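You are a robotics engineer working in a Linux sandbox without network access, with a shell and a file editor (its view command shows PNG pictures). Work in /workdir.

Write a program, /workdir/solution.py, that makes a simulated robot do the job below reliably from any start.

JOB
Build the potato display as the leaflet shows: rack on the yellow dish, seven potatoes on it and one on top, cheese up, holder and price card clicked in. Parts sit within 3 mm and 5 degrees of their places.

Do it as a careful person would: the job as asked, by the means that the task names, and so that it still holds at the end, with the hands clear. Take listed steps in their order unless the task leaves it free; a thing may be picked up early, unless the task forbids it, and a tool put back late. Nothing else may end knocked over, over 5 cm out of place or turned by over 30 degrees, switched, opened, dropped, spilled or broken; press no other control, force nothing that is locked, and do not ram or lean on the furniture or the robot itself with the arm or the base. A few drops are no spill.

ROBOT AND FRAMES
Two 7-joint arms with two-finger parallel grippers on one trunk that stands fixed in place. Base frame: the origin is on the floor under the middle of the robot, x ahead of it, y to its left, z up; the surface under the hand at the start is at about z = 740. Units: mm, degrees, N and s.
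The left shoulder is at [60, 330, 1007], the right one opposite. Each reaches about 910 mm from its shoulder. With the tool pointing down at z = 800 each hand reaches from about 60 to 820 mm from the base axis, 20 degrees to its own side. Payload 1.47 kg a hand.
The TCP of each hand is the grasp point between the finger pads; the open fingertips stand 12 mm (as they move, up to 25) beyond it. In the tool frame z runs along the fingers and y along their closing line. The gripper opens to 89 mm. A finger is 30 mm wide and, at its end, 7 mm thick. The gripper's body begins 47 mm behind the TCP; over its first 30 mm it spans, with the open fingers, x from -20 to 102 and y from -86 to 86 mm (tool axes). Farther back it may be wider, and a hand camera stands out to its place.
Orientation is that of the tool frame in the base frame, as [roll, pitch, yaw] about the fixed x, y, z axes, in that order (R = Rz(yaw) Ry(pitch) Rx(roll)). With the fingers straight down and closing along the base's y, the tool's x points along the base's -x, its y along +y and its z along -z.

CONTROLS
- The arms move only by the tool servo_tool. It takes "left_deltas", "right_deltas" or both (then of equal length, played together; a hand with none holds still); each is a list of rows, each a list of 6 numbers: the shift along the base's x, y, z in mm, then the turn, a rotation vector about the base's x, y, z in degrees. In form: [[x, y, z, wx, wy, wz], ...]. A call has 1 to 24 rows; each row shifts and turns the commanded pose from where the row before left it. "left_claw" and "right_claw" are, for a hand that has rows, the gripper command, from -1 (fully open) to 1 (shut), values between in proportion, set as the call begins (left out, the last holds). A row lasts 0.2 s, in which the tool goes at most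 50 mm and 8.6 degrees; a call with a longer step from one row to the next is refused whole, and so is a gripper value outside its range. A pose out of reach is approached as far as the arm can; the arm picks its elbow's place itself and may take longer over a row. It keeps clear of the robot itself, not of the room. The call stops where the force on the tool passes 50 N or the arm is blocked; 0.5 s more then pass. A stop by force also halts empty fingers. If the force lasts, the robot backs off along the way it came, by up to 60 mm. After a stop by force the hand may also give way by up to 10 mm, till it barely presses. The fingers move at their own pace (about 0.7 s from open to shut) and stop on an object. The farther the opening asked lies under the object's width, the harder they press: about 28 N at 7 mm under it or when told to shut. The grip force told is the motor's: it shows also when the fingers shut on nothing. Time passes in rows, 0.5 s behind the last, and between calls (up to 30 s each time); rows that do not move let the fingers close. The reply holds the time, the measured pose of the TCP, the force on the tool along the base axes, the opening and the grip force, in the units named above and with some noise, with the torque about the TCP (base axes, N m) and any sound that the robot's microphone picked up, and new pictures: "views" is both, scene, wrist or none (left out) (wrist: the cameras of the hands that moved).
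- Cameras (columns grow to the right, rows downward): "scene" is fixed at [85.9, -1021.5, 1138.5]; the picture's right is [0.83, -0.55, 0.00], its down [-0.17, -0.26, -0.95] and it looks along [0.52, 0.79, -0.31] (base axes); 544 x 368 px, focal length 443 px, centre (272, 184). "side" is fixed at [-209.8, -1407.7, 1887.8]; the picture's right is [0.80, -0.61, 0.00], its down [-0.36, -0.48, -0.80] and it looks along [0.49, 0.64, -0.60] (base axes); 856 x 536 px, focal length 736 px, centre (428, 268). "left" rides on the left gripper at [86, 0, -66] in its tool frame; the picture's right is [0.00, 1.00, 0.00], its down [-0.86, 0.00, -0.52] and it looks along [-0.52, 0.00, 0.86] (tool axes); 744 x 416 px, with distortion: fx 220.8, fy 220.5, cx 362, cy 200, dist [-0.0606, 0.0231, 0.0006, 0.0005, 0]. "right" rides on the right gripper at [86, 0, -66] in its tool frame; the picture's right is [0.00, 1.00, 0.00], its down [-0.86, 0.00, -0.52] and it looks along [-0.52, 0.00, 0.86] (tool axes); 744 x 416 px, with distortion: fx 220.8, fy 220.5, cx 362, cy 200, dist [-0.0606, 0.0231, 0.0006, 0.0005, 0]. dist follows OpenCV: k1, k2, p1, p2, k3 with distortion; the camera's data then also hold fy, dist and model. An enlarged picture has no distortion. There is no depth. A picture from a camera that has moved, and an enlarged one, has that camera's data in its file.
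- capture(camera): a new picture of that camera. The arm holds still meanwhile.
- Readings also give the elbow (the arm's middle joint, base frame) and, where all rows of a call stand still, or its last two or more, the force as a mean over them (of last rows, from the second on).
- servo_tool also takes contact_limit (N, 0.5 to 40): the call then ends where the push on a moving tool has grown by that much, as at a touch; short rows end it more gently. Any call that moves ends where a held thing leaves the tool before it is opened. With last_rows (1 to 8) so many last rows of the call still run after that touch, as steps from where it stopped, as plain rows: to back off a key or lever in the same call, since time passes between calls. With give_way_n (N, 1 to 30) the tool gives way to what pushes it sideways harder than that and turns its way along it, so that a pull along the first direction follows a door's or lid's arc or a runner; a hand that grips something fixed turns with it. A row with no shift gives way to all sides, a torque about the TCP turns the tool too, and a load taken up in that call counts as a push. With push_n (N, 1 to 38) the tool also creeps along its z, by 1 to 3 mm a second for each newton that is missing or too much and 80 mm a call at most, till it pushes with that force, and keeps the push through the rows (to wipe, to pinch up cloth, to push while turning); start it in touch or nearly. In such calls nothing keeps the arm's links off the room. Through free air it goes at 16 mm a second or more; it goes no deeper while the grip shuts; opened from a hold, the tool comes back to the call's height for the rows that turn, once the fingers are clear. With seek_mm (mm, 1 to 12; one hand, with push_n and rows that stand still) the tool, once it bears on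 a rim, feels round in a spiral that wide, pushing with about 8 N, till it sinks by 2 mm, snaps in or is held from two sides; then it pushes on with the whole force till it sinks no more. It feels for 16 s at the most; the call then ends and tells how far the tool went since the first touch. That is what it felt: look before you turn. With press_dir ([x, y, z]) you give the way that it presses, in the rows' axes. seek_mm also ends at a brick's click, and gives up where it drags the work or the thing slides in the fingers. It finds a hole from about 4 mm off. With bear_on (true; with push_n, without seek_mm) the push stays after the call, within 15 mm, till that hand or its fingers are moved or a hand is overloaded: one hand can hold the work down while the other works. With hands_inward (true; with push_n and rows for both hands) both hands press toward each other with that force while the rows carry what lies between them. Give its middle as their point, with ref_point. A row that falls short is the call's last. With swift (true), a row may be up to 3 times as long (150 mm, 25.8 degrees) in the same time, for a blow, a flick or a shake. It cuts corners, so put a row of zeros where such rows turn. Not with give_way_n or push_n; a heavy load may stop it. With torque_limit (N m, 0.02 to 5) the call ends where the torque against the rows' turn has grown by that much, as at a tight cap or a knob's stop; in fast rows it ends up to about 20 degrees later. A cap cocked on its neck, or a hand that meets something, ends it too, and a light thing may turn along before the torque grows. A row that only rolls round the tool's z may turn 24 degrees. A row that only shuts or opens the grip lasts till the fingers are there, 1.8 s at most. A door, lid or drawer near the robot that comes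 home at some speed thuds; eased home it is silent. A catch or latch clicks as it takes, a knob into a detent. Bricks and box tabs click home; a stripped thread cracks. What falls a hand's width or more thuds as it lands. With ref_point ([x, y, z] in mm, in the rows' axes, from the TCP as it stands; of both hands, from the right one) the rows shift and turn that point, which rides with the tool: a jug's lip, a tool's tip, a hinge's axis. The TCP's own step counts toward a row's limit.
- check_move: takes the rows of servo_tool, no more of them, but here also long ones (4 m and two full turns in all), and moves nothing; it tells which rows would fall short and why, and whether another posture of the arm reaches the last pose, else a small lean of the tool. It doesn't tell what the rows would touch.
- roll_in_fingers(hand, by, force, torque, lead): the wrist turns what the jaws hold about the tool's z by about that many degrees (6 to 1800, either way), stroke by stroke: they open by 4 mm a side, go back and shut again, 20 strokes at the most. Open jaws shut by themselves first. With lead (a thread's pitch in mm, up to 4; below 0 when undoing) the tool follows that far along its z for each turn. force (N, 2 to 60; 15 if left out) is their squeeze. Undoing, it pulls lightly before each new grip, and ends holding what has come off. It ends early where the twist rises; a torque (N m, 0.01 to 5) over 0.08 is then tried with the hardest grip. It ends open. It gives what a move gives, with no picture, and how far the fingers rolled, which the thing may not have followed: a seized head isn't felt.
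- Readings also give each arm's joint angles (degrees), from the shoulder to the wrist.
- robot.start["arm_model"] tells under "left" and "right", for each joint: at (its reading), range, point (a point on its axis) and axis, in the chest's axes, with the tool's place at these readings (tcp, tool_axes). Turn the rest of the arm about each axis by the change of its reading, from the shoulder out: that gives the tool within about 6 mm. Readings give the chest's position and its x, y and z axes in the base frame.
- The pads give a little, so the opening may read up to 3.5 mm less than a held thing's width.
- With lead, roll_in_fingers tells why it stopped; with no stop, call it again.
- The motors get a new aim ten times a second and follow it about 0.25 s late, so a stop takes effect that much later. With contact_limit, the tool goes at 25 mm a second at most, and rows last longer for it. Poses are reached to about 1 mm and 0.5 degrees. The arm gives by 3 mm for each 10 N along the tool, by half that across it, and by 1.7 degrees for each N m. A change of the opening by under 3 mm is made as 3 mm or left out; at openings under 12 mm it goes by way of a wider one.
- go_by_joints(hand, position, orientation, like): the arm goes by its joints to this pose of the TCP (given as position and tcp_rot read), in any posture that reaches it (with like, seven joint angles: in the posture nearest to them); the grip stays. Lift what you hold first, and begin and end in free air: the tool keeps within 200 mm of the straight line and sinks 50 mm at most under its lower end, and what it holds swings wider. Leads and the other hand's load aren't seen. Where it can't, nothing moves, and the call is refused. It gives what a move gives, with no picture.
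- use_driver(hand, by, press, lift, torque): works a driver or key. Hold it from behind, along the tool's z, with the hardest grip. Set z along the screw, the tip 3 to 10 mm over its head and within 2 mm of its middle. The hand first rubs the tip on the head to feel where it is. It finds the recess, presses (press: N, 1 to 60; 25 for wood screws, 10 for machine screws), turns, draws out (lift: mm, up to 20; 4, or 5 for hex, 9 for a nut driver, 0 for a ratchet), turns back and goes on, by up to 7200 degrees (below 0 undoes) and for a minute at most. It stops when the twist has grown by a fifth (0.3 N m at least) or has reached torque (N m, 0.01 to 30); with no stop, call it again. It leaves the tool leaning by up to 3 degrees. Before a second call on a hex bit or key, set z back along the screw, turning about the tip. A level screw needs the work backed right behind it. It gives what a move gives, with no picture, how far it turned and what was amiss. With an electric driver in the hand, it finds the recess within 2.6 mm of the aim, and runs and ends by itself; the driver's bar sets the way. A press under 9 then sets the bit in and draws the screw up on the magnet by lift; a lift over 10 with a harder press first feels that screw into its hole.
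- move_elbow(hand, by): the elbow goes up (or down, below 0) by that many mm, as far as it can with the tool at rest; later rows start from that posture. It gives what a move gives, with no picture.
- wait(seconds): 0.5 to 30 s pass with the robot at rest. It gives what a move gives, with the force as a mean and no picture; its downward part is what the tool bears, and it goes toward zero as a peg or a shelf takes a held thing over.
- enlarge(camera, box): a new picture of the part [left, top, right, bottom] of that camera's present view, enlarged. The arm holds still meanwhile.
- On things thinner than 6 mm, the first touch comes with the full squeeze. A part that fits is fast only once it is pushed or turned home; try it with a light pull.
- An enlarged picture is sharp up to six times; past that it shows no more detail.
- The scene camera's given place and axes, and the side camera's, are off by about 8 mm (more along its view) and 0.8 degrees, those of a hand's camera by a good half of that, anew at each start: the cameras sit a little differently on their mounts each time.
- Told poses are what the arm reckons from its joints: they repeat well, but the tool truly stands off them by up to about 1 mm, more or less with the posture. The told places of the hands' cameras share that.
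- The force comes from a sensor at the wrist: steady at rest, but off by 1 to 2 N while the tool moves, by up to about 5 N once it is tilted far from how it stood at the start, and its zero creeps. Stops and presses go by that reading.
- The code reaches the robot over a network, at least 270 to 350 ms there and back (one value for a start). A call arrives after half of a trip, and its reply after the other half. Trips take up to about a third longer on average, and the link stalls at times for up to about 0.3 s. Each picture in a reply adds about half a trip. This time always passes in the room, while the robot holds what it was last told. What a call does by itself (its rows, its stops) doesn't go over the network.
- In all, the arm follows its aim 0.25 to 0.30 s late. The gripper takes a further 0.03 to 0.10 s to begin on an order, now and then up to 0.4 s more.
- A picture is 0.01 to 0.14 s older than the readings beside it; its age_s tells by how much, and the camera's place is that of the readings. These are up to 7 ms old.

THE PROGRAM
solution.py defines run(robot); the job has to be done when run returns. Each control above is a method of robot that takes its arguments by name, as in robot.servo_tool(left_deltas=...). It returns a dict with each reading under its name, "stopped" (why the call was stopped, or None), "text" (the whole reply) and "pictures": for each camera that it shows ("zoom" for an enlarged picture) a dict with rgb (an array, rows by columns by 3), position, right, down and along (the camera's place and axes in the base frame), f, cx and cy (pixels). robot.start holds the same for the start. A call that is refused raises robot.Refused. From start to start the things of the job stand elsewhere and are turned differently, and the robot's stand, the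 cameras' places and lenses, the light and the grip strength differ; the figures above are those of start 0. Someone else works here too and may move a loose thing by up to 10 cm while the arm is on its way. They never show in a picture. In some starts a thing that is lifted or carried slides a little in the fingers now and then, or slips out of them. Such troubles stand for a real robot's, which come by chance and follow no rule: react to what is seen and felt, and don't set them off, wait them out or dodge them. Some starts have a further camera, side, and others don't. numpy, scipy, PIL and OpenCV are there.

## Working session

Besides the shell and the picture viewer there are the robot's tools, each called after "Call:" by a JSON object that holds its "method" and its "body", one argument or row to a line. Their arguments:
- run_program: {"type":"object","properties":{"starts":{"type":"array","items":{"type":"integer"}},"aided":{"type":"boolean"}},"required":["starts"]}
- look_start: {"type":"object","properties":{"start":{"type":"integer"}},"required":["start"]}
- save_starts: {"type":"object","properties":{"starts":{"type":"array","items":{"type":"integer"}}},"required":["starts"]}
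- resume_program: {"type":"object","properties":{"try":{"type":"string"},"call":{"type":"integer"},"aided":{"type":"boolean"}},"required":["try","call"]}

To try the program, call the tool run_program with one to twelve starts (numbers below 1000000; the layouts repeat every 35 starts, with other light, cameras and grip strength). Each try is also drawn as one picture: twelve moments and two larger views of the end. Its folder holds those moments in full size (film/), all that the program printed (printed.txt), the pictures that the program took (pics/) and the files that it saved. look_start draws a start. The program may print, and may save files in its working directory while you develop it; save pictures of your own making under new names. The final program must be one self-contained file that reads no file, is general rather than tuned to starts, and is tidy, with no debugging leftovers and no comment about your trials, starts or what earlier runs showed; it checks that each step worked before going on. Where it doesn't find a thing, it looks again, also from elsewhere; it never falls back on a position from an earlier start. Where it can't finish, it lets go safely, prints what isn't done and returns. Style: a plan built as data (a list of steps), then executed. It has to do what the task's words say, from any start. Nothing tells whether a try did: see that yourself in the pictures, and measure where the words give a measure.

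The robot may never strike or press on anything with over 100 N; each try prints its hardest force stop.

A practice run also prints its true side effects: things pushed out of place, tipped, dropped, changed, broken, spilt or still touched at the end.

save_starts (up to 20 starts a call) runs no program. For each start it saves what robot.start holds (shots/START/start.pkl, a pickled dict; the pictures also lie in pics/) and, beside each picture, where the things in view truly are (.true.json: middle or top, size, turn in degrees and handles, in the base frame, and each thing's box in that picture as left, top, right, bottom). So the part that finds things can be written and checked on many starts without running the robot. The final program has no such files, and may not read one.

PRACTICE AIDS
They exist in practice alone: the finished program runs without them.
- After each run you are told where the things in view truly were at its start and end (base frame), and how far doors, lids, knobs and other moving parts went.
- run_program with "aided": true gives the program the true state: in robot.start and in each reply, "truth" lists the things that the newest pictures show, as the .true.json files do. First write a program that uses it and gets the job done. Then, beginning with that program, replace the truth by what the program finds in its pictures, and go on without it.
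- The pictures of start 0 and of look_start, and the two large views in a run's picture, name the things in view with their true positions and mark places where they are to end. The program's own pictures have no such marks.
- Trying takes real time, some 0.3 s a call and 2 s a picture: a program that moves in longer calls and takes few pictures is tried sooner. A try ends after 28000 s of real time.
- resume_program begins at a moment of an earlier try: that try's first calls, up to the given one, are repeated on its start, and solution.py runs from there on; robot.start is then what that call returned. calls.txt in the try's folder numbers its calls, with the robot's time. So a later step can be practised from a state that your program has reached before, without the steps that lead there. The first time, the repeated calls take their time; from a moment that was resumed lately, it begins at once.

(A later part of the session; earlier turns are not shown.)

```bash
cd /workdir/dev; cat p5_hand.py p5_moves.py p7_plan.py
```

```text
# ---------------------------------------------------------------- the hands

class Trouble(Exception):
    """Something did not go as it should."""


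def need(value, complaint):
    """Passes a result on, unless it is missing or false."""
    if value is None or value is False or value is np.False_:
        raise Trouble(complaint)
    return value


def tool(point, facing, tilt=0):
    """A tool pose: its camera's side faces that way, and its fingers lean that way from straight down."""
    return frame(turn('z', facing) @ turn('y', -tilt) @ np.diag([1.0, -1.0, -1.0]), point)


def facing_of(pose):
    return np.degrees(np.arctan2(pose[1, 0] + pose[0, 1], pose[0, 0] - pose[1, 1]))


class Hand:
    """One arm with its gripper, its camera and what it holds."""

    def __init__(self, robot, name):
        self.robot, self.name, self.reply = robot, name, robot.start
        self.aim = self.pose
        model = robot.start['arm_model'][name]
        self.shoulder_sense = np.sign(model['axis'][0][2])
        self.wrist_sense = np.sign(np.dot(model['axis'][6], model['tool_axes'][2]))
        self.shoulder = np.array(SHOULDERS[name], float)
        self.lens = View(robot.start['pictures'][name])
        self.camera = inv(self.pose) @ self.lens.told
        self.mount = np.eye(4)
        self.load = self.source = self.load_width = None
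        self.heard_snap = False

    def read(self, key):
        return self.reply[self.name + '_' + key]

    @property
    def pose(self):
        return frame(Rotation.from_euler('xyz', self.read('tcp_rot'), degrees=True).as_matrix(), self.read('position'))

    @property
    def holds(self):
        return self.load is not None and 0.85 * self.load_width - 0.6 < self.read('width') < self.load_width + 12

    @property
    def twist(self):
        """How far the upper arm is turned about its length, or the forearm beyond what a leaning hand needs."""
        angles = np.abs(self.read('joint angles'))
        return max(angles[2], angles[4] - 30)

    def bearing(self, pose):
        x, y = pose[:2, 3] - self.shoulder[:2]
        return np.degrees(np.arctan2(y, x))

    def wrist_turn(self, pose):
        return abs(wrap(self.bearing(pose) - facing_of(pose)))

    def stretch(self, pose):
        """How far the wrist joint is from the shoulder at a tool pose."""
        offset = apply(inv(pose), self.shoulder) + (0, 0, WRIST[1])
        return np.hypot(offset[2], norm(offset[:2]) - WRIST[0])

    def clearance(self, pose, balls):
        """How far the hand and its wrist stay from some balls (rows of x, y, z and radius) at a tool pose."""
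        toward = apply(inv(pose), self.shoulder)[:2]
        body = np.array(HAND_BALLS + [(*(WRIST[0] * toward / norm(toward)), -WRIST[1], 65)])
        return (norm(apply(pose, body[:, :3])[:, None] - balls[:, :3], axis=-1) - body[:, 3:] - balls[:, 3]).min()

    def easiest(self, poses, ease=EASY_REACH):
        """The first pose that is reached with ease, else the one that stretches the arm least."""
        return min(poses, key=lambda pose: max(ease, self.stretch(pose)))

    def send(self, rows, width=None, **options):
        if width is not None:
            options[self.name + '_claw'] = float(np.clip(1 - 2 * width / OPEN, -1, 1))
        self.reply = self.robot.servo_tool(**{self.name + '_deltas': np.array(rows, float).tolist()}, **options)
        self.heard_snap = self.heard_snap or 'snap' in self.reply['text']
        if self.reply['stopped']:
            self.aim = self.pose
        return not self.reply['stopped']

    def path(self, goal, step, spin, pivot):
        """Poses from the present aim to the goal: the pivot goes straight, the wrist the way that its range allows."""
        swing = wrap(facing_of(goal) - facing_of(self.aim))
        wrist = self.wrist_sense * self.read('joint angles')[6] + wrap(self.bearing(goal) - self.bearing(self.aim))
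        if abs(wrist - swing) > 165 and abs(swing) > 20:
            swing = min(swing, swing - np.sign(swing) * 360, key=lambda s: abs(wrist - s))
        axes = self.aim[:3, :3]
        lean = Rotation.from_matrix(turn('z', -swing) @ goal[:3, :3] @ axes.T).as_rotvec(degrees=True)
        start, end = apply(self.aim, pivot), apply(goal, pivot)
        count = int(np.ceil(max(1, norm(end - start) / step, (abs(swing) + norm(lean)) / spin)))
        return [frame(turn('z', swing * part) @ Rotation.from_rotvec(lean * part, degrees=True).as_matrix() @ axes,
                      start + (end - start) * part) @ frame(origin=-np.array(pivot, float))
                for part in np.linspace(0, 1, count + 1)[1:]]

    def follow(self, poses, **options):
        """Goes through poses, a row for each; False where the arm was stopped."""
        rows = [[*(b[:3, 3] - a[:3, 3]), *Rotation.from_matrix(b[:3, :3] @ a[:3, :3].T).as_rotvec(degrees=True)]
                for a, b in zip([self.aim] + poses, poses)]
        if not all(self.send(rows[k:k + 24], **options) for k in range(0, len(rows), 24)):
            return False
        self.aim = poses[-1]
        return True

    def push(self, goal, step, force, **options):
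        """Goes slowly toward a pose; False where it met that much resistance first."""
        need('leant on' not in self.reply['text'], f'the {self.name} arm touches something')
        return self.follow(self.path(goal, step, 2, (0, 0, 0)), contact_limit=force, **options)

    def go(self, goal, step=40, spin=8, pivot=(0, 0, 0), **options):
        """Goes straight to a pose in free air."""
        for _ in range(3):
            need(self.follow(self.path(goal, step, spin, pivot), **options), f'the {self.name} hand was stopped')
            for _ in range(2):
                if norm(self.pose[:3, 3] - goal[:3, 3]) < 5 and angle_between(self.pose, goal) < 3:
                    return
                need(norm(self.read('contact_force')) < 15, f'the {self.name} hand has met something')
                self.pause()
            self.aim = self.pose
        raise Trouble(f'the {self.name} hand cannot get to where it should')

    def under(self, pose, height):
        """A pose raised to a height, or as far toward it as the arm reaches."""
        raised = [shifted(pose, z=rise) for rise in np.arange(height - pose[2, 3], 0, -10)]
        return self.easiest(raised + [pose], REACH)

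    def rise(self, height, **options):
        if self.aim[2, 3] < height - 2:
            self.go(self.under(self.aim, height), **options)

    def drawn_in(self, pose, way):
        """A pose brought that much nearer to the shoulder."""
        return shifted(pose, *turn('z', self.bearing(pose)) @ (-way, 0, 0))

    def in_reach(self, pose):
        """A pose drawn in toward the shoulder as far as the arm's reach asks."""
        return self.easiest([self.drawn_in(pose, way) for way in range(0, 150, 5)], REACH)

    def aloft(self, pose, height):
        """A pose that is at least at a height, drawn in as far as the arm's reach asks there."""
        return self.in_reach(shifted(pose, z=max(0, height - pose[2, 3])))

    def travel(self, goal, height, **options):
        """Goes up to a height, across, and down to the goal; nearer the shoulder where that way is out of reach."""
        self.rise(height, step=25)
        if self.aim[2, 3] < height - 20:
            self.go(self.aloft(self.aim, height), step=25)
        over = self.under(goal, height)
        stops = [self.aloft(goal, height), over] if over[2, 3] < height - 20 else [over]
        excess = max(map(self.stretch, self.path(stops[0], 40, 8, (0, 0, 0)))) - REACH - 12
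        if excess > 0:
            stops = [self.drawn_in(pose, excess + 5) for pose in (self.aim, stops[0])] + stops
        for pose in stops:
            self.go(pose, **options)
        if self.aim[2, 3] > goal[2, 3]:
            self.go(goal, step=25)

    def withdraw(self, height):
        """Draws back along the fingers and up to a height, coming in toward the shoulder where reach asks for it."""
        back = self.aim @ level(0, 0, -30 if self.aim[2, 3] < height else 0)
        for pose in (self.in_reach(back), self.aloft(back, height)):
            self.go(pose, step=15)

    def settle(self, goal):
        """Goes to a pose close by and takes out what the arm is off."""
        for _ in range(3):
            self.go(goal, step=10, spin=2)
            self.pause()
            if norm(self.pose[:3, 3] - goal[:3, 3]) < 0.4 and angle_between(self.pose, goal) < 0.25:
                break
            self.aim = self.pose

    def swing(self, goal, like=None):
        """Goes to a pose by the joints; unless a posture is given, the elbow ends over the line from shoulder to hand."""
        bearing = self.bearing(goal)
        wrist = self.wrist_sense * wrap(bearing - facing_of(goal))
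        like = like or (self.shoulder_sense * bearing, -20, 0, 125, 0, 70, wrist)
        angles = Rotation.from_matrix(goal[:3, :3]).as_euler('xyz', degrees=True)
        self.reply = self.robot.go_by_joints(hand=self.name, position=goal[:3, 3].tolist(), orientation=angles.tolist(),
                                             like=[float(angle) for angle in like])
        self.aim = self.pose

    def pause(self):
        self.send([[0] * 6])

    def ease_off(self):
        """Stops aiming beyond where the hand is; an empty one also yields to what pushes it."""
        self.pause()
        self.aim, push = self.pose, np.array(self.read('contact_force'))
        if not self.holds and norm(push) > 10:
            self.follow([shifted(self.aim, *15 * push / norm(push))])

    def take(self, thing, least, most, name):
        """Shuts the fingers on a thing whose width lies between two bounds."""
        self.send([[0] * 6] * 2, width=max(0, least - 8))
        need(least < self.read('width') < most, f'the fingers did not close on the {name}')
        self.load, self.source, self.load_width = inv(self.pose) @ thing, thing, self.read('width')
        self.load[1, 3] = (inv(self.aim) @ thing)[1, 3]

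    def let_go(self, width):
        self.send([[0] * 6] * 2, width=width)
        self.load = None

    def is_fast(self):
        """Eases off what is held and pulls lightly on it; True where it does not come along."""
        self.follow([shifted(self.aim, z=max(0, self.pose[2, 3] - self.aim[2, 3]))])
        start = self.aim
        if self.push(shifted(start, z=12), 1, 3) or not self.holds:
            return False
        self.follow([start])
        return True

    def carrying_to(self, pose):
        """The tool pose that puts what is held at a pose."""
        return pose @ inv(self.load)

    def slid(self, shift, pitch):
        """Poses that what is held may have slid to between the pads; each range is a span and a step."""
        return [pose @ self.load for pose in nearby(self.pose, x=shift, z=shift, pitch=pitch)]

    def seen_holding(self, pose, name):
        self.load = inv(self.pose) @ need(pose, f'the {name} is not seen in the fingers')

    def eye_at(self, point, facing, tilt):
        """The tool pose that puts the camera at a point."""
        pose = tool((0, 0, 0), facing, tilt)
        return shifted(pose, *(np.array(point) - (pose @ self.camera)[:3, 3]))

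    def eye_on(self, point, distance, facing, tilt):
        """The tool pose from which the camera looks at a point."""
        along = (tool((0, 0, 0), facing, tilt) @ self.camera)[:3, 2]
        return self.eye_at(np.array(point) - distance * along, facing, tilt)

    def eye_over(self, point, height):
        """A tool pose from which the camera sees a point from that far above, clear of the fingers."""
        poses = [self.eye_at(point + (height * np.tan(np.radians(17 - tilt)), 0, height), 0, tilt)
                 for tilt in (0, 10, 20, 30)]
        return self.in_reach(self.easiest(poses))

    def picture(self):
        self.pause()
        return View(self.robot.capture(camera=self.name)['pictures'][self.name], self.mount)

    def close_up(self, point, half):
        """An enlarged picture of what lies within that many millimetres of a point."""
        self.pause()
        camera = self.pose @ self.camera @ self.mount
        corners = np.array(point) + half * np.r_[np.eye(3)[:2], -np.eye(3)[:2]] @ camera[:3, :3].T
        pixels = self.lens.project(corners, camera)
        size = np.array(self.lens.rgb.shape[1::-1])
        low = np.clip(pixels.min(0), 0, size - 60)
        high = np.clip(pixels.max(0), low + 60, size)
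        box = [int(value) for value in (*low, *high)]
        return View(self.robot.enlarge(camera=self.name, box=box)['pictures']['zoom'], self.mount)


# ---------------------------------------------------------------- grips and ways of sliding things

RACK_SEAT, HOLDER_SEAT, CARD_SEAT = level(0, 0, 4), level(0, 107.5, 0), level(0, 0, 119)
BLOCK_ENDS = [(x, y, 0) for x in (-115, 115) for y in (-22, 22)]
ROUND_BLOCK = [(x, y, TABLE_Z - BLOCK_Z) for x in (-180, 180) for y in (-87, 87)]
BLOCK_AND_HAND = outline(loop([(-115, 22, 0), (115, 22, 0), (115, -22, 0),
                               (86, -80, 0), (-86, -80, 0), (-115, -22, 0)]), 25)
BLOCK_GYRATION = 68
Grip = collections.namedtuple('Grip', 'hand spin tilt width')
PARKING = {'left': tool((400, 400, 1080), 0, 10), 'right': tool((440, -420, 1080), 0, 10)}


def tab_grip(rack, tab, side):
    return rack @ tool((tab * RACK_HALF, 0, 30), side * 90)


def stands(potato):
    return tilt_of(potato) < 30


def stance(potato):
    """A level pose at a potato's grip point; x runs along the potato or, if it has fallen, the way its cheese looks."""
    heading = yaw_of(potato) if stands(potato) else np.degrees(np.arctan2(potato[1, 2], potato[0, 2]))
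    return level(*apply(potato, POTATO_GRIP), heading)


def potato_grips(potato, left, right):
    """Ways to take a potato, the best first: hand, turn from the potato's stance, tilt and opening."""
    if stands(potato):
        ways = [(hand, spins, tilt, width) for spins, width in (((0, 180), 65), ((90, 270), 82), ((45, 135, 225, 315), 80))
                for hand, tilt in ((right, 0), (left, 0), (left, 20), (right, 20), (left, 35))]
    else:
        holds = [(0, -10), (0, 10), (180, 0), (180, 25)] if tilt_of(potato) < 120 else [(0, -20)]
        ways = [(hand, (spin,), tilt, 86) for spin, tilt in holds for hand in (right, left)]
    for hand, spins, tilt, width in ways:
        for spin in sorted(spins, key=lambda spin: hand.wrist_turn(stance(potato) @ tool((0, 0, 0), spin))):
            yield Grip(hand, spin, tilt, width)


def clear_of(potatoes, points):
    """Whether all points lie a little outside the outlines of those potatoes that reach up to them."""
    return all(norm(apply(inv(stance(potato)), points)[:, :2] / POTATO_HALF, axis=1).min() > 1.12
               for potato in potatoes if potato[2, 3] > points[:, 2].min() - 20)


def stem_grip(holder, tilt):
    return upright(holder) @ tool((0, -8, 86), 90, tilt)


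def card_grip(card, tilt):
    return card @ tool((0, 0, 73), 180, tilt)


def arc(start, end, stride):
    """Level poses after the start up to the end, every step like the one before, as a pushed thing goes."""
    gap = inv(start) @ end
    count = int(np.ceil(max(1, norm(gap[:2, 3]) / stride, abs(yaw_of(gap)) / 4)))
    spin = yaw_of(gap) / count
    shift = np.linalg.solve(sum(turn('z', spin * k) for k in range(count)), (*gap[:2, 3], 0))
    return [start @ np.linalg.matrix_power(level(*shift, spin), k + 1) for k in range(count)]


def plan_draw(block, in_reach, room_at):
    """Where to draw the block to, on a short arc along which there is much room."""
    plans = []
    for slip, spin in itertools.product(np.linspace(-0.3, 0.3, 7), np.linspace(-3.5, 3.5, 15)):
        pose, room = block, 45
        for count in range(45):
            if in_reach(pose):
                plans.append((10 * count + 200 * abs(slip) + abs(spin) * count - 8 * room, pose))
                break
            pose = pose @ level(10 * slip, -10, 0, spin)
            room = min(room, room_at(pose))
            if room < 0:
                break
    return min(plans, key=lambda plan: plan[0])[1] if plans else None


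def plan_shove(hand, thing, home, fingertips, tilts):
    """Tool poses that push a thing away from the robot to its home, leaning no more than the arm's reach asks."""
    poses = [thing @ level(0, -14, 0), thing] + arc(thing, home, 6)
    first, last = (min(tilts, key=lambda tilt: max(REACH - 15, hand.stretch(pose @ tool(fingertips, 90, tilt))))
                   for pose in (poses[0], home))
    leans = np.linspace(first, max(first, last), len(poses))
    return [pose @ tool(fingertips, 90, tilt) for pose, tilt in zip(poses, leans)]


def shove_on_block(hand, block, home):
    return plan_shove(hand, block, home, (0, -40, -6), (10, 20, 30, 40, 50))


def drag_spots(block, home):
    """Spots along the block's top; first those that, dragged to their homes, leave the block turned most nearly right."""
    def turn_left(spot):
        way = apply(inv(block) @ home, spot)[1]
        return abs(yaw_of(inv(block) @ home) - np.degrees(spot[0] * way / (spot[0] ** 2 + BLOCK_GYRATION ** 2)))

    return sorted([(x, 0, 0) for x in range(-100, 101, 5)], key=turn_left)


def ring(centre, radius):
    return [centre + radius * turn('z', angle)[:, 0] for angle in range(0, 360, 30)]


def plan_route(start, goal, corners, room_at):
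    """The first stop on a short way to a goal that keeps out of tight places, by way of some corners if need be."""
    def toll(a, b):
        return norm(b - a) * np.mean(1 + (np.minimum(room_at(line(a, b, 25)), 0) / 8) ** 2)

    routes = [[start, *first, *stops, goal] for first in [()] + [(point,) for point in ring(start, 80)]
              for count in range(3) for stops in itertools.permutations(corners, count)]
    route = min(routes, key=lambda route: sum(map(toll, route, route[1:])) + 10 * len(route))
    return next((stop for stop in route[1:] if norm(stop - start) > 25), goal)


def fingertips_on(point, facing, tilt):
    """The tool pose at which nearly shut fingers touch a level face at a point."""
    return tool(point, facing, tilt) @ level(15 * np.sign(tilt), 0, -25)


def neck_grip(lying):
    """The grip on a lying holder's stem, just under the bar, from which it can be set in."""
    return upright(lying, TABLE_Z) @ fingertips_on((0, -18, 0), 90, -30)


def lying_grips(lying):
    """Grips on a lying holder's bar or stem that serve to carry it elsewhere, the more upright first."""
    holds = [((x, 0, 0), facing) for x in (-30, 30) for facing in (0, 180)]
    holds += [((0, y, 0), facing) for y in (-30, -55) for facing in (90, -90)]
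    return [fingertips_on((*apply(lying, point)[:2], TABLE_Z), yaw_of(lying) + facing, tilt)
            for tilt in (0, 20, 35, 50) for point, facing in holds]


# ---------------------------------------------------------------- the plan

Step = collections.namedtuple('Step', 'name check action details tidying', defaults=((), False))

LOWER_PLACES = [name for name in PLACES if name != 'top']
PLAN = [
    Step('potatoes found', Job.tray_known, Job.look_for_tray),
    *(Step(f'{name} camera calibrated', Job.camera_known, Job.calibrate, (name,)) for name in ('left', 'right')),
    Step('dish within reach', Job.dish_in_reach, Job.draw_dish),
    Step('rack on the dish', Job.rack_sits, Job.set_rack),
    Step('block within reach', Job.block_in_reach, Job.draw_block),
    *(Step(f'{name} potato on the rack', Job.potato_sits, Job.set_potato, (name,)) for name in LOWER_PLACES),
    *(Step(f'{name} potato still in place', Job.potato_sits, Job.set_potato, (name,)) for name in LOWER_PLACES[:-1]),
    Step('potato on top', Job.potato_sits, Job.set_potato, ('top',)),
    Step('block still within reach', Job.block_in_reach, Job.draw_block),
    Step('holder clicked in', Job.holder_sits, Job.set_holder),
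    Step('price card clicked in', Job.card_sits, Job.set_card),
    Step('block back in its place', Job.block_back, Job.return_block, tidying=True),
    Step('dish back in its place', Job.dish_back, Job.return_dish, tidying=True),
    Step('hands clear', Job.hands_clear, Job.clear_hands, tidying=True),
]


def carry_out(job, step, troubles):
    """Acts and checks until a step has worked or its attempts are spent."""
    for attempt in range(ATTEMPTS + 1):
        job.attempt = max(0, attempt - 1)
        try:
            if step.check(job, *step.details):
                return True
            if attempt < ATTEMPTS:
                step.action(job, *step.details)
        except troubles as trouble:
            print(f'{step.name}: {trouble}')
            with contextlib.suppress(*troubles):
                job.recover()
    with contextlib.suppress(*troubles):
        job.recover(for_good=True)
    return False


def run(robot):
    job, troubles, undone = Job(robot), (Trouble, robot.Refused, ValueError, cv2.error), []
    for step in PLAN:
        if (undone and not step.tidying) or not carry_out(job, step, troubles):
            undone.append(step.name)
    print('Not done: ' + '; '.join(undone) if undone else 'The potato display is built.')
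```

```bash
cd /workdir/dev; sed -n 1,460p p6_job.py
```

```text
# ---------------------------------------------------------------- the job

class Job:
    """What is known of the table, and for each step of the plan a way to do it and a way to check it."""

    def __init__(self, robot):
        self.left, self.right = Hand(robot, 'left'), Hand(robot, 'right')
        self.height = 935
        self.dish = self.rack = self.rack_in_dish = self.block = self.holder = self.card = self.found = None
        self.dish_home = self.block_home = self.table_edge = None
        self.tray, self.rack_trim = None, np.zeros(2)
        self.calibrated, self.begun, self.filled, self.clicked = set(), set(), set(), set()
        self.clutter, self.missed, self.fallen, self.doubts = [], [], {}, collections.Counter()
        self.attempt = 0

    def close_enough(self, pose, place, shift, angle):
        """Whether a part sits on its place; the bounds widen a little with each attempt."""
        slack = 1 + 0.2 * min(self.attempt, 4)
        return pose is not None and apart(pose, place) < shift * slack and angle_between(pose, place) < angle * slack

    def last_look(self, name, shown):
        """Breaks off where a last look misses a thing; if it is found there again and again, touch has to tell."""
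        self.doubts[name] += not shown
        need(shown or self.doubts[name] > 2, f'the {name} is not where it was')

    def park(self, hand):
        if apart(hand.aim, PARKING[hand.name]) > 5:
            hand.travel(PARKING[hand.name], self.height, width=None if hand.holds else OPEN)
        if hand.twist > 35 and not hand.holds:
            with contextlib.suppress(hand.robot.Refused):
                hand.swing(hand.pose)

    def make_ready(self, hand):
        """Gets the other hand out of the way, and this arm out of a twisted posture."""
        self.park(self.left if hand is self.right else self.right)
        if hand.twist > 70 and not hand.holds:
            self.park(hand)

    # ---- looking for things

    def look_from(self, pose):
        """Brings the right hand to a viewpoint, no lower than clears the display."""
        self.make_ready(self.right)
        self.right.travel(self.right.aloft(pose, self.height), self.height)

    def candidates(self, known, spot, farthest, nearest=330):
        """Where a thing was last seen, and then where wide pictures from several viewpoints suggest that it is."""
        def in_bounds(x, y):
            return x > nearest and y < self.tray[1, 3] and norm((x, y) - self.right.shoulder[:2]) < farthest

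        if known is not None:
            yield known
        for eye, tilt in VIEWPOINTS:
            self.look_from(self.right.eye_at(eye, 0, tilt))
            poses = [pose for pose in spot(self.right.picture()) if in_bounds(*pose[:2, 3])]
            yield from [pose for k, pose in enumerate(poses) if all(apart(pose, other) > 30 for other in poses[:k])][:2]

    def overhead(self, pose, height, half):
        self.look_from(self.right.eye_over(pose[:3, 3], height))
        return self.right.close_up(pose[:3, 3], half)

    def find_dish(self):
        """Measures the dish from above and returns the picture."""
        for guess in self.candidates(self.dish, spot_dish, 790):
            for _ in range(3):
                view = self.overhead(guess, 310, 165)
                dish = see_dish(view, guess)
                if dish is None:
                    break
                if apart(dish, guess) < 12:
                    self.dish = dish
                    return view
                guess = dish
        raise Trouble('the dish is not to be seen')

    def find_rack_on_dish(self):
        """The rack as it lies on the dish, or None."""
        view, rack = self.find_dish(), None
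        if self.rack_in_dish is not None:
            rack = see_rack(view, nearby(self.dish @ self.rack_in_dish, x=(4, 2), y=(4, 2)), count_cells=False)
        if rack is None:
            rack = see_rack(view, nearby(self.dish @ RACK_SEAT, x=(12, 2), y=(12, 2), yaw=(6, 1.5)))
        if rack is None or rack[2, 3] < RIM_Z - 15:
            return None
        self.rack, self.rack_in_dish = rack, inv(self.dish) @ rack
        return rack

    def confirm_rack(self, view, free=AXES, model=RACK):
        """Measures the rack again in a picture; it must not have moved."""
        rack = see_rack(view, nearby(self.rack, x=(4, 2), y=(4, 2)), free, False, model)
        need(rack is not None and apart(rack, self.rack) < 3 and angle_between(rack, self.rack) < 2.5,
             'the rack is not where it was')
        self.rack = rack

    def find_loose_rack(self):
        """The rack on the table or, if it has been taken up before, askew on the dish."""
        for height in (RACK_Z, RIM_Z + 4) if 'rack' in self.begun else (RACK_Z,):
            for guess in self.candidates(None, lambda view: spot_rack(view, height), 790):
                rack = see_lying_rack(self.overhead(guess, 330, 185), guess)
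                if rack is not None:
                    self.table_edge = self.table_edge or rack[1, 3] - 140
                    return rack
        raise Trouble('the rack is not to be seen')

    def find_block(self):
        """Measures the block from above and returns the picture."""
        for guess in self.candidates(self.block, spot_block, 990):
            self.look_from(self.right.eye_at(apply(guess, (0, -120, 360)), 0, 30))
            view = self.right.close_up(shifted(guess, z=35)[:3, 3], 135)
            block = see_block(view, guess)
            if block is not None:
                self.block = block
                return view
        raise Trouble('the block is not to be seen')

    def potato_near(self, hand, guess, radius=30):
        return see_potato(hand.close_up(guess[:3, 3], radius + 20), any_way_up(guess), radius)[0]

    def near_leaflet(self, points):
        """Whether any of the points comes near the leaflet that leans behind the tray."""
        return (points[:, 0] - self.tray[0, 3] - 0.35 * (points[:, 2] - 827)).max() > 180

    def fallen_potato(self, hand, blob):
        """The ways that a yellow thing may lie: on its side if its cheese shows from any side, else face down."""
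        for facing in hand.bearing(blob) + np.array([150, 90, 30, -30, -90, -150]):
            poses = [hand.eye_on(blob[:3, 3], 270, facing, tilt) for tilt in (-8, 0, 10, 20)]
            poses = [pose for pose in poses
                     if hand.stretch(pose) < REACH and not self.near_leaflet(apply(pose, CAMERA_CORNERS))]
            if poses:
                hand.travel(poses[0], poses[0][2, 3])
                guesses = (tipped(blob, tilt, facing + np.arange(-45, 46, 15)) for tilt in (74, 90, 50))
                potato = see_potato(hand.close_up(blob[:3, 3] - (0, 0, 15), 50), guesses, 25)[0]
                if potato is not None:
                    return [potato]
        hand.travel(hand.eye_over(blob[:3, 3], 230), self.height)
        return see_face_down(hand.close_up(blob[:3, 3] - (0, 0, 28), 60), blob)

    def misses(self, pose):
        """How often the fingers have failed to take a potato there."""
        return sum(apart(pose, other) < 25 for other in self.missed)

    def neighbours(self, hand, blob, blobs):
        """What lies round a yellow thing; those close by are measured, or else taken to fill a circle."""
        others = []
        for other in (other for other in blobs if other is not blob):
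            seen = self.potato_near(hand, other) if apart(other, blob) < 80 else other
            others += [seen] if seen is not None and tilt_of(seen) < 15 else [other, other @ level(0, 0, 0, 90)]
        return others

    def spare_among(self, hand, blobs):
        """The potatoes among yellow things, the easy ones first, each with what lies round it."""
        def bother(blob):
            crowding = sum(apart(other, blob) < 80 for other in blobs)
            return self.misses(blob), crowding, norm(blob[:3, 3] - self.right.shoulder)

        doubtful = []
        for blob in sorted(blobs, key=bother):
            potato = self.potato_near(hand, blob)
            if potato is None or not stands(potato):
                doubtful.append(blob)
            elif potato[2, 3] < blob[2, 3] + 45:
                yield potato, self.neighbours(hand, blob, blobs)
        for blob in doubtful:
            hand = min(self.left, self.right, key=lambda hand: hand.stretch(blob @ tool((0, 0, 0), 0)))
            self.make_ready(hand)
            ways = self.fallen_potato(hand, blob)
            others = self.neighbours(hand, blob, blobs) if ways else []
            yield from ((potato, others) for potato in ways)

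    def yellow_things(self, hand, eye, tilt):
        """What may be potatoes beside the dish, as seen from one viewpoint."""
        self.make_ready(hand)
        hand.travel(hand.eye_at(eye, 0, tilt), self.height, width=OPEN)
        return [blob for blob in spot_potatoes(hand.picture(), POTATO_Z)
                if norm(blob[:2, 3] - eye[:2]) < 380 and not self.behind_dish(blob, eye)
                and (self.block is None or apart(blob, self.block) > 135)]

    def behind_dish(self, blob, eye):
        """Whether the line of sight to a yellow thing meets the dish or what lies on it."""
        if self.dish is None:
            return False
        part = (RIM_Z + 45 - blob[2, 3]) / (eye[2] - blob[2, 3])
        return beyond_rim(self.dish, line(blob[:3, 3], blob[:3, 3] + part * (eye - blob[:3, 3]), 4)).min() < 5

    def tray_known(self):
        return self.tray is not None

    def look_for_tray(self):
        blobs = self.yellow_things(self.left, LOOKOUTS[self.attempt % len(LOOKOUTS)], 31)
        self.tray = need(find_tray([blob for blob in blobs if 300 < blob[0, 3] < 790]), 'the potatoes are not to be seen')

    def loose_potatoes(self):
        """Potatoes beside the dish, from one viewpoint after another."""
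        def in_bounds(blob):
            x, y = blob[:2, 3] - self.tray[:2, 3]
            return -345 < x < 170 and -560 < y < 220

        views = [(self.left, apply(self.tray, eye), 18) for eye in TRAY_VIEWS]
        views += [(self.right, *view) for view in VIEWPOINTS]
        for count, (hand, eye, tilt) in enumerate(views):
            blobs = list(filter(in_bounds, self.yellow_things(hand, eye, tilt)))
            self.clutter = blobs + (self.clutter if count else [])
            yield from self.spare_among(hand, blobs)

    def stray_potatoes(self):
        """Potatoes on the rack that fill no place, beginning with one that has just missed its own."""
        seated = [self.place(other) for other in self.filled]
        if self.found is not None:
            yield self.found, seated
        blobs = [blob for blob in spot_potatoes(self.find_dish(), self.place('middle')[2, 3])
                 if beyond_rim(self.dish, blob[:3, 3]) < 0 and all(apart(blob, place) > 30 for place in seated)]
        for potato, others in self.spare_among(self.right, blobs):
            yield potato, others + seated

    # ---- the cameras

    def camera_known(self, name):
        return name in self.calibrated

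    def calibrate(self, name):
        """Finds how a hand's camera sits on its mount by looking at one potato from five sides."""
        def viewpoints(potato):
            return [hand.eye_on(potato[:3, 3], distance, hand.bearing(potato) / 2 + facing, tilt) @ level(0, side, 0)
                    for facing, tilt, distance, side in CALIBRATION_VIEWS]

        hand, bound = self.left if name == 'left' else self.right, REACH + 40 + 15 * self.attempt
        suitable = (upright(potato, POTATO_Z) for potato, _ in self.loose_potatoes()
                    if tilt_of(potato) < 10 and max(map(hand.stretch, viewpoints(potato))) < bound)
        potato = need(next(itertools.islice(suitable, self.attempt // 2, None), None), 'no potato is within reach')
        self.make_ready(hand)
        sightings = []
        for pose in viewpoints(potato):
            hand.travel(hand.in_reach(pose), 900 if sightings else self.height)
            view = hand.close_up(potato[:3, 3], 55)
            seen, points, pixels = see_potato(view, [any_way_round(potato)], 35)
            if seen is not None:
                potato = upright(seen, POTATO_Z)
                sightings.append((view, points, pixels))
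        need(len(sightings) >= 4, 'the potato was not seen from enough sides')
        mount, misfit = solve_mount(sightings, potato)
        need(misfit < 0.3, 'the pictures of the potato disagree')
        hand.mount = mount
        self.calibrated.add(name)

    # ---- the dish and the rack

    def card_tilts(self, rack):
        """The tilts of the hand with which it can bring the card to the holder of a rack."""
        seat = shifted(rack @ HOLDER_SEAT @ CARD_SEAT, z=22)
        return [tilt for tilt in (25, 35, 45, 55) if self.right.stretch(card_grip(seat, tilt)) <= REACH + 3]

    def within_reach(self, dish):
        """Whether the right hand reaches every place of the display with the dish at a pose."""
        rack = dish @ RACK_SEAT
        hovers = [rack @ tool((x, y, z + 40), 0) for x, y, z in PLACES.values()]
        return bool(self.card_tilts(rack)) and all(self.right.stretch(hover) <= REACH + 8 for hover in hovers)

    def dish_in_reach(self):
        self.find_dish()
        return self.within_reach(self.dish)

    def draw_dish(self):
        """Hooks two fingertips into the dish and draws it toward the robot."""
        hand, dish = self.right, self.dish
        self.dish_home = dish if self.dish_home is None else self.dish_home
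        ways = (way for way in range(0, 200, 2) if self.within_reach(dish @ level(0, 3 - way, 0)))
        way = need(next(ways, None), 'the dish is too far off')
        hook = dish @ tool((0, -90, -14), 90)
        hand.travel(shifted(hook, z=45), self.height, width=50)
        need(hand.push(hook, 5, 8), 'the fingers met the dish on their way in')
        need(hand.push(dish @ tool((0, -HOOK_REACH - way, -14), 90), 5, 25), 'the dish sticks')
        self.dish = dish @ level(0, -way, 0)
        hand.go(self.dish @ tool((0, -90, -14), 90), step=10)
        hand.rise(self.height, width=OPEN)

    def rack_sits(self):
        self.found = self.find_rack_on_dish() if 'rack' in self.begun else None
        return self.close_enough(self.found, self.dish @ RACK_SEAT, 1.0, 1.0) and self.found[2, 3] < self.dish[2, 3] + 6.5

    def choose_tab(self, rack, seat):
        """The tab and the side to hold the rack by, so that the arm is at ease at both ends of the way."""
        def strain(choice):
            grips = [shifted(tab_grip(pose, *choice), z=40) for pose in (rack, seat)]
            return sum(max(0, self.right.stretch(grip) - 600) * 3 + 0.05 * self.right.stretch(grip)
                       + max(0, self.right.wrist_turn(grip) - 130) for grip in grips)

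        return sorted(itertools.product((1, -1), (1, -1)), key=strain)[self.attempt // 3 % 2]

    def set_rack(self):
        """Sets the rack on the dish; after a near miss the aim is trimmed by most of that miss."""
        hand, seat, self.rack_in_dish = self.right, self.dish @ RACK_SEAT, None
        if self.found is not None and apart(self.found, seat) < 3:
            self.rack_trim += 0.8 * (seat - self.found)[:2, 3]
        seat = shifted(seat, *self.rack_trim)
        if not hand.holds:
            rack = self.find_loose_rack() if self.found is None else self.found
            grip = tab_grip(rack, *self.choose_tab(rack, seat))
            hand.travel(shifted(grip, z=40), self.height, width=30)
            again = see_rack(hand.picture(), nearby(rack, x=(4, 2), y=(4, 2)), FLAT, count_cells=False)
            self.last_look('rack', again is not None and apart(again, rack) < 3)
            need(hand.push(grip, 5, 8), 'the fingers met the rack on their way down')
            hand.take(rack, 0.8, 3.5, 'rack')
            self.begun.add('rack')
        centre = hand.load[:3, 3]
        near = apart(hand.source, seat) < 30 and angle_between(hand.source, seat) < 10
        height = hand.carrying_to(seat)[2, 3] + 32 if near else self.height
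        hand.rise(height, step=20)
        hand.go(hand.under(hand.carrying_to(seat), height), step=30, spin=7, pivot=centre)
        hand.go(shifted(hand.carrying_to(seat), z=32), step=15, pivot=centre)
        for rise in (12, 3):
            view = hand.picture()
            self.last_look('dish', dish_still_at(view, self.dish))
            hand.seen_holding(see_rack(view, hand.slid((6, 1.5), (10, 1.25)), count_cells=False), 'rack')
            hand.settle(shifted(hand.carrying_to(seat), z=rise))
        hand.push(shifted(hand.carrying_to(seat), z=-1.5), 1, 6)
        hand.let_go(14)
        hand.rise(self.height, step=20)
        hand.let_go(OPEN)

    # ---- the potatoes

    def place(self, name):
        return upright(self.rack) @ level(*PLACES[name])

    def potato_sits(self, name):
        self.found = None
        self.filled.discard(name)
        if name in self.begun and not self.right.holds:
            need(self.find_rack_on_dish(), 'the rack is not seen on the dish')
            potato = self.potato_near(self.right, self.place(name))
            if potato is not None and (name != 'top' or potato[2, 3] > self.place(name)[2, 3] - 15):
                self.found = potato
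        if self.close_enough(self.found, self.place(name), 1.5, 2.5):
            self.filled.add(name)
        return name in self.filled

    def room_for(self, hand, pose, width, others):
        """Whether a hand reaches a pose from above and keeps clear of potatoes, dish, leaflet and pouches there."""
        plumb, half, beside_dish = tool(pose[:3, 3], facing_of(pose)), width / 2, pose[2, 3] < RIM_Z
        fingers = apply(plumb, [(x, side * (half + out), 0) for x in (-15, 0, 15) for side in (-1, 1) for out in (0, 9)])
        knuckles = apply(plumb, [(x, side * (half + 25), 0) for x in (-15, 15) for side in (-1, 1)])
        camera = apply(pose, CAMERA_CORNERS)
        balls = ([(*apply(other, (0, 0, -20)), 32) for other in others + list(map(self.place, self.filled))]
                 + [(*point, 0) for point in apply(self.dish, DISH[::4, :3])])
        hemmed_in = beside_dish and (beyond_rim(self.dish, np.r_[knuckles, camera]).min() < 2 or self.near_leaflet(camera)
                                     or camera[:, 1].max() > self.tray[1, 3] + 215)
        return (hand.stretch(shifted(pose, z=45)) < REACH + (-15 if beside_dish else 10) and hand.wrist_turn(pose) < 160
                and clear_of(others, fingers) and hand.clearance(pose, np.array(balls)) > -12 and not hemmed_in)

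    def take_potato(self, potato, grip):
        """Looks at a potato once more from just above it, and takes it."""
        hand, hold = grip.hand, tool((0, 0, 0), grip.spin, grip.tilt)
        self.make_ready(hand)
        hand.travel(shifted(stance(potato) @ hold, z=55), self.height, width=grip.width)
        if stands(potato) or (grip.spin == 0 and tilt_of(potato) < 120):
            seen = see_potato(hand.close_up(potato[:3, 3], 42), [leaning(potato)], 22)[0]
            need(seen is not None and apart(seen, potato) < 10, 'the potato is not where it was')
            potato = seen
        hand.settle(shifted(stance(potato) @ hold, z=25 if stands(potato) else 45))
        need(hand.push(stance(potato) @ hold, 5, 6), 'the fingers met something on their way down')
        hand.take(potato, 47, grip.width - 7, 'potato')

    def free_spot(self, hand, potato, held_at, others):
        """A tool pose that sets a potato down, as upright as may be, where there is room and the right hand reaches."""
        def release(spot, facing):
            poses = (tool(spot, facing, tilt) for tilt in range(-10, 46 if tilt_of(potato) < 120 else 61, 5))
            return min(poses, key=lambda pose: tilt_of(pose @ load))

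        load, facings = inv(held_at) @ potato, [0, 30, -30, 60, -60, 90, -90]
        if stands(potato):
            facings = facing_of(held_at) - wrap(yaw_of(potato), 180) + np.array([0, 180, 90, -90])
        others = others + [blob for blob in self.clutter if apart(blob, potato) > 30]
        spots = [spot for spot in apply(self.tray, [(x, y, POTATO_GRIP[2]) for x, y in FREE_SPOTS])
                 if all(norm(spot[:2] - other[:2, 3]) > 82 for other in others) and beyond_rim(self.dish, spot) > 75
                 and self.right.stretch(tool(spot + (0, 0, 45), 0)) < REACH - 20]
        poses = (release(spot, facing) for spot in spots for facing in facings)
        return next((pose for pose in poses if self.room_for(hand, pose, 80, others)), None)

    def move_aside(self, hand, others):
        """Sets the potato in a hand down on a free spot."""
        pose = need(self.free_spot(hand, hand.source, hand.pose, others), 'there is no free spot')
        short = hand.source[2, 3] < RIM_Z and apart(pose, hand.aim) < 260 and stands(hand.source)
        hand.travel(shifted(pose, z=55), 860 if short else self.height - 20, step=30)
        hand.push(shifted(pose, z=-16), 5, 3)
        need(hand.holds, 'the potato has left the fingers')
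        if hand.pose[2, 3] > pose[2, 3] + 10:
            return self.move_aside(hand, others + [level(*pose[:3, 3])])
        hand.let_go(hand.load_width + 12)
        hand.go(shifted(hand.aim, z=45), step=15)

    def goes_straight_on(self, potato, grip):
        """Whether a grip holds a potato so that it can be set on the rack."""
        return grip.hand is self.right and grip.spin % 180 == 0 and grip.tilt == 0 and tilt_of(potato) < 15

    def grips_for(self, potato, others):
        """The grips that there is room for and that lead on, less those that have failed twice."""
        def serves(grip):
            pose = stance(potato) @ tool((0, 0, 0), grip.spin, grip.tilt)
            return self.room_for(grip.hand, pose, grip.width, others) and (
                self.goes_straight_on(potato, grip) or self.free_spot(grip.hand, potato, pose, others) is not None)

        return itertools.islice(filter(serves, potato_grips(potato, self.left, self.right)), self.misses(potato) // 2, None)

    def fetch_potato(self, name):
        """Takes a potato across its width in the right hand; one that cannot be taken so is first moved aside."""
        for _ in range(10):
            strays = self.stray_potatoes() if name in self.begun else []
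            choices = ((potato, others, grip) for potato, others in itertools.chain(strays, self.loose_potatoes())
                       for grip in self.grips_for(potato, others))
            potato, others, grip = need(next(choices, None), 'no potato is to be had')
            self.found = None
            self.missed.append(potato)
            self.take_potato(potato, grip)
            self.missed.pop()
            if self.goes_straight_on(potato, grip):
                return
            self.move_aside(grip.hand, others)
        raise Trouble('no potato comes to lie where the right hand can take it')

    def set_potato(self, name):
        """Carries a potato over its place, measures it and the rack there, and sets it down."""
        hand = self.right
        if not hand.holds:
            self.fetch_potato(name)
        self.begun.add(name)
        hand.travel(shifted(hand.carrying_to(self.place(name)), z=45), self.height - 20, step=30)
        need(hand.holds, 'the potato has left the fingers')
        self.confirm_rack(hand.picture())
        expected = hand.pose @ hand.load
        hand.seen_holding(see_potato(hand.close_up(expected[:3, 3], 38), [leaning(expected)], 14)[0], 'potato')
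        need(hand.push(shifted(hand.carrying_to(self.place(name)), z=10), 5, 4), 'something lies in the potato\'s way')
        hand.settle(shifted(hand.carrying_to(self.place(name)), z=4))
        hand.push(shifted(hand.carrying_to(self.place(name)), z=-1.5), 1.5, 3)
        hand.let_go(62)
        hand.go(shifted(hand.aim, z=45), step=15)

    # ---- the block

    def card_tilt(self, card):
        """The tilt that serves best for taking a card and setting it in, and how far taking it stretches the arm."""
        tilts = self.card_tilts(self.rack) or [55]
        return min((self.right.stretch(shifted(card_grip(card, tilt), z=50)), tilt) for tilt in tilts)[::-1]

    def handy(self, block, margin=0):
        """Whether the right hand reaches holder and card with the block at a pose."""
        holder = shifted(stem_grip(block @ HOLDER_STAND, 30), z=50)
        return max(self.card_tilt(block @ CARD_STAND)[1], self.right.stretch(holder)) <= REACH - margin

    def block_in_reach(self):
        self.found = self.find_block()
        return self.handy(self.block, 0 if self.block_home is None else -4)

    def take_holder(self, holder, tilt):
        """Takes the standing holder by its stem, after a last look at it."""
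        hand = self.right
        grip = stem_grip(holder, tilt)
        hand.travel(holder @ level(0, -32, 12) @ inv(holder) @ grip, self.height, width=44)
        guesses = nearby(holder, x=(9, 1.5), y=(9, 1.5))
```

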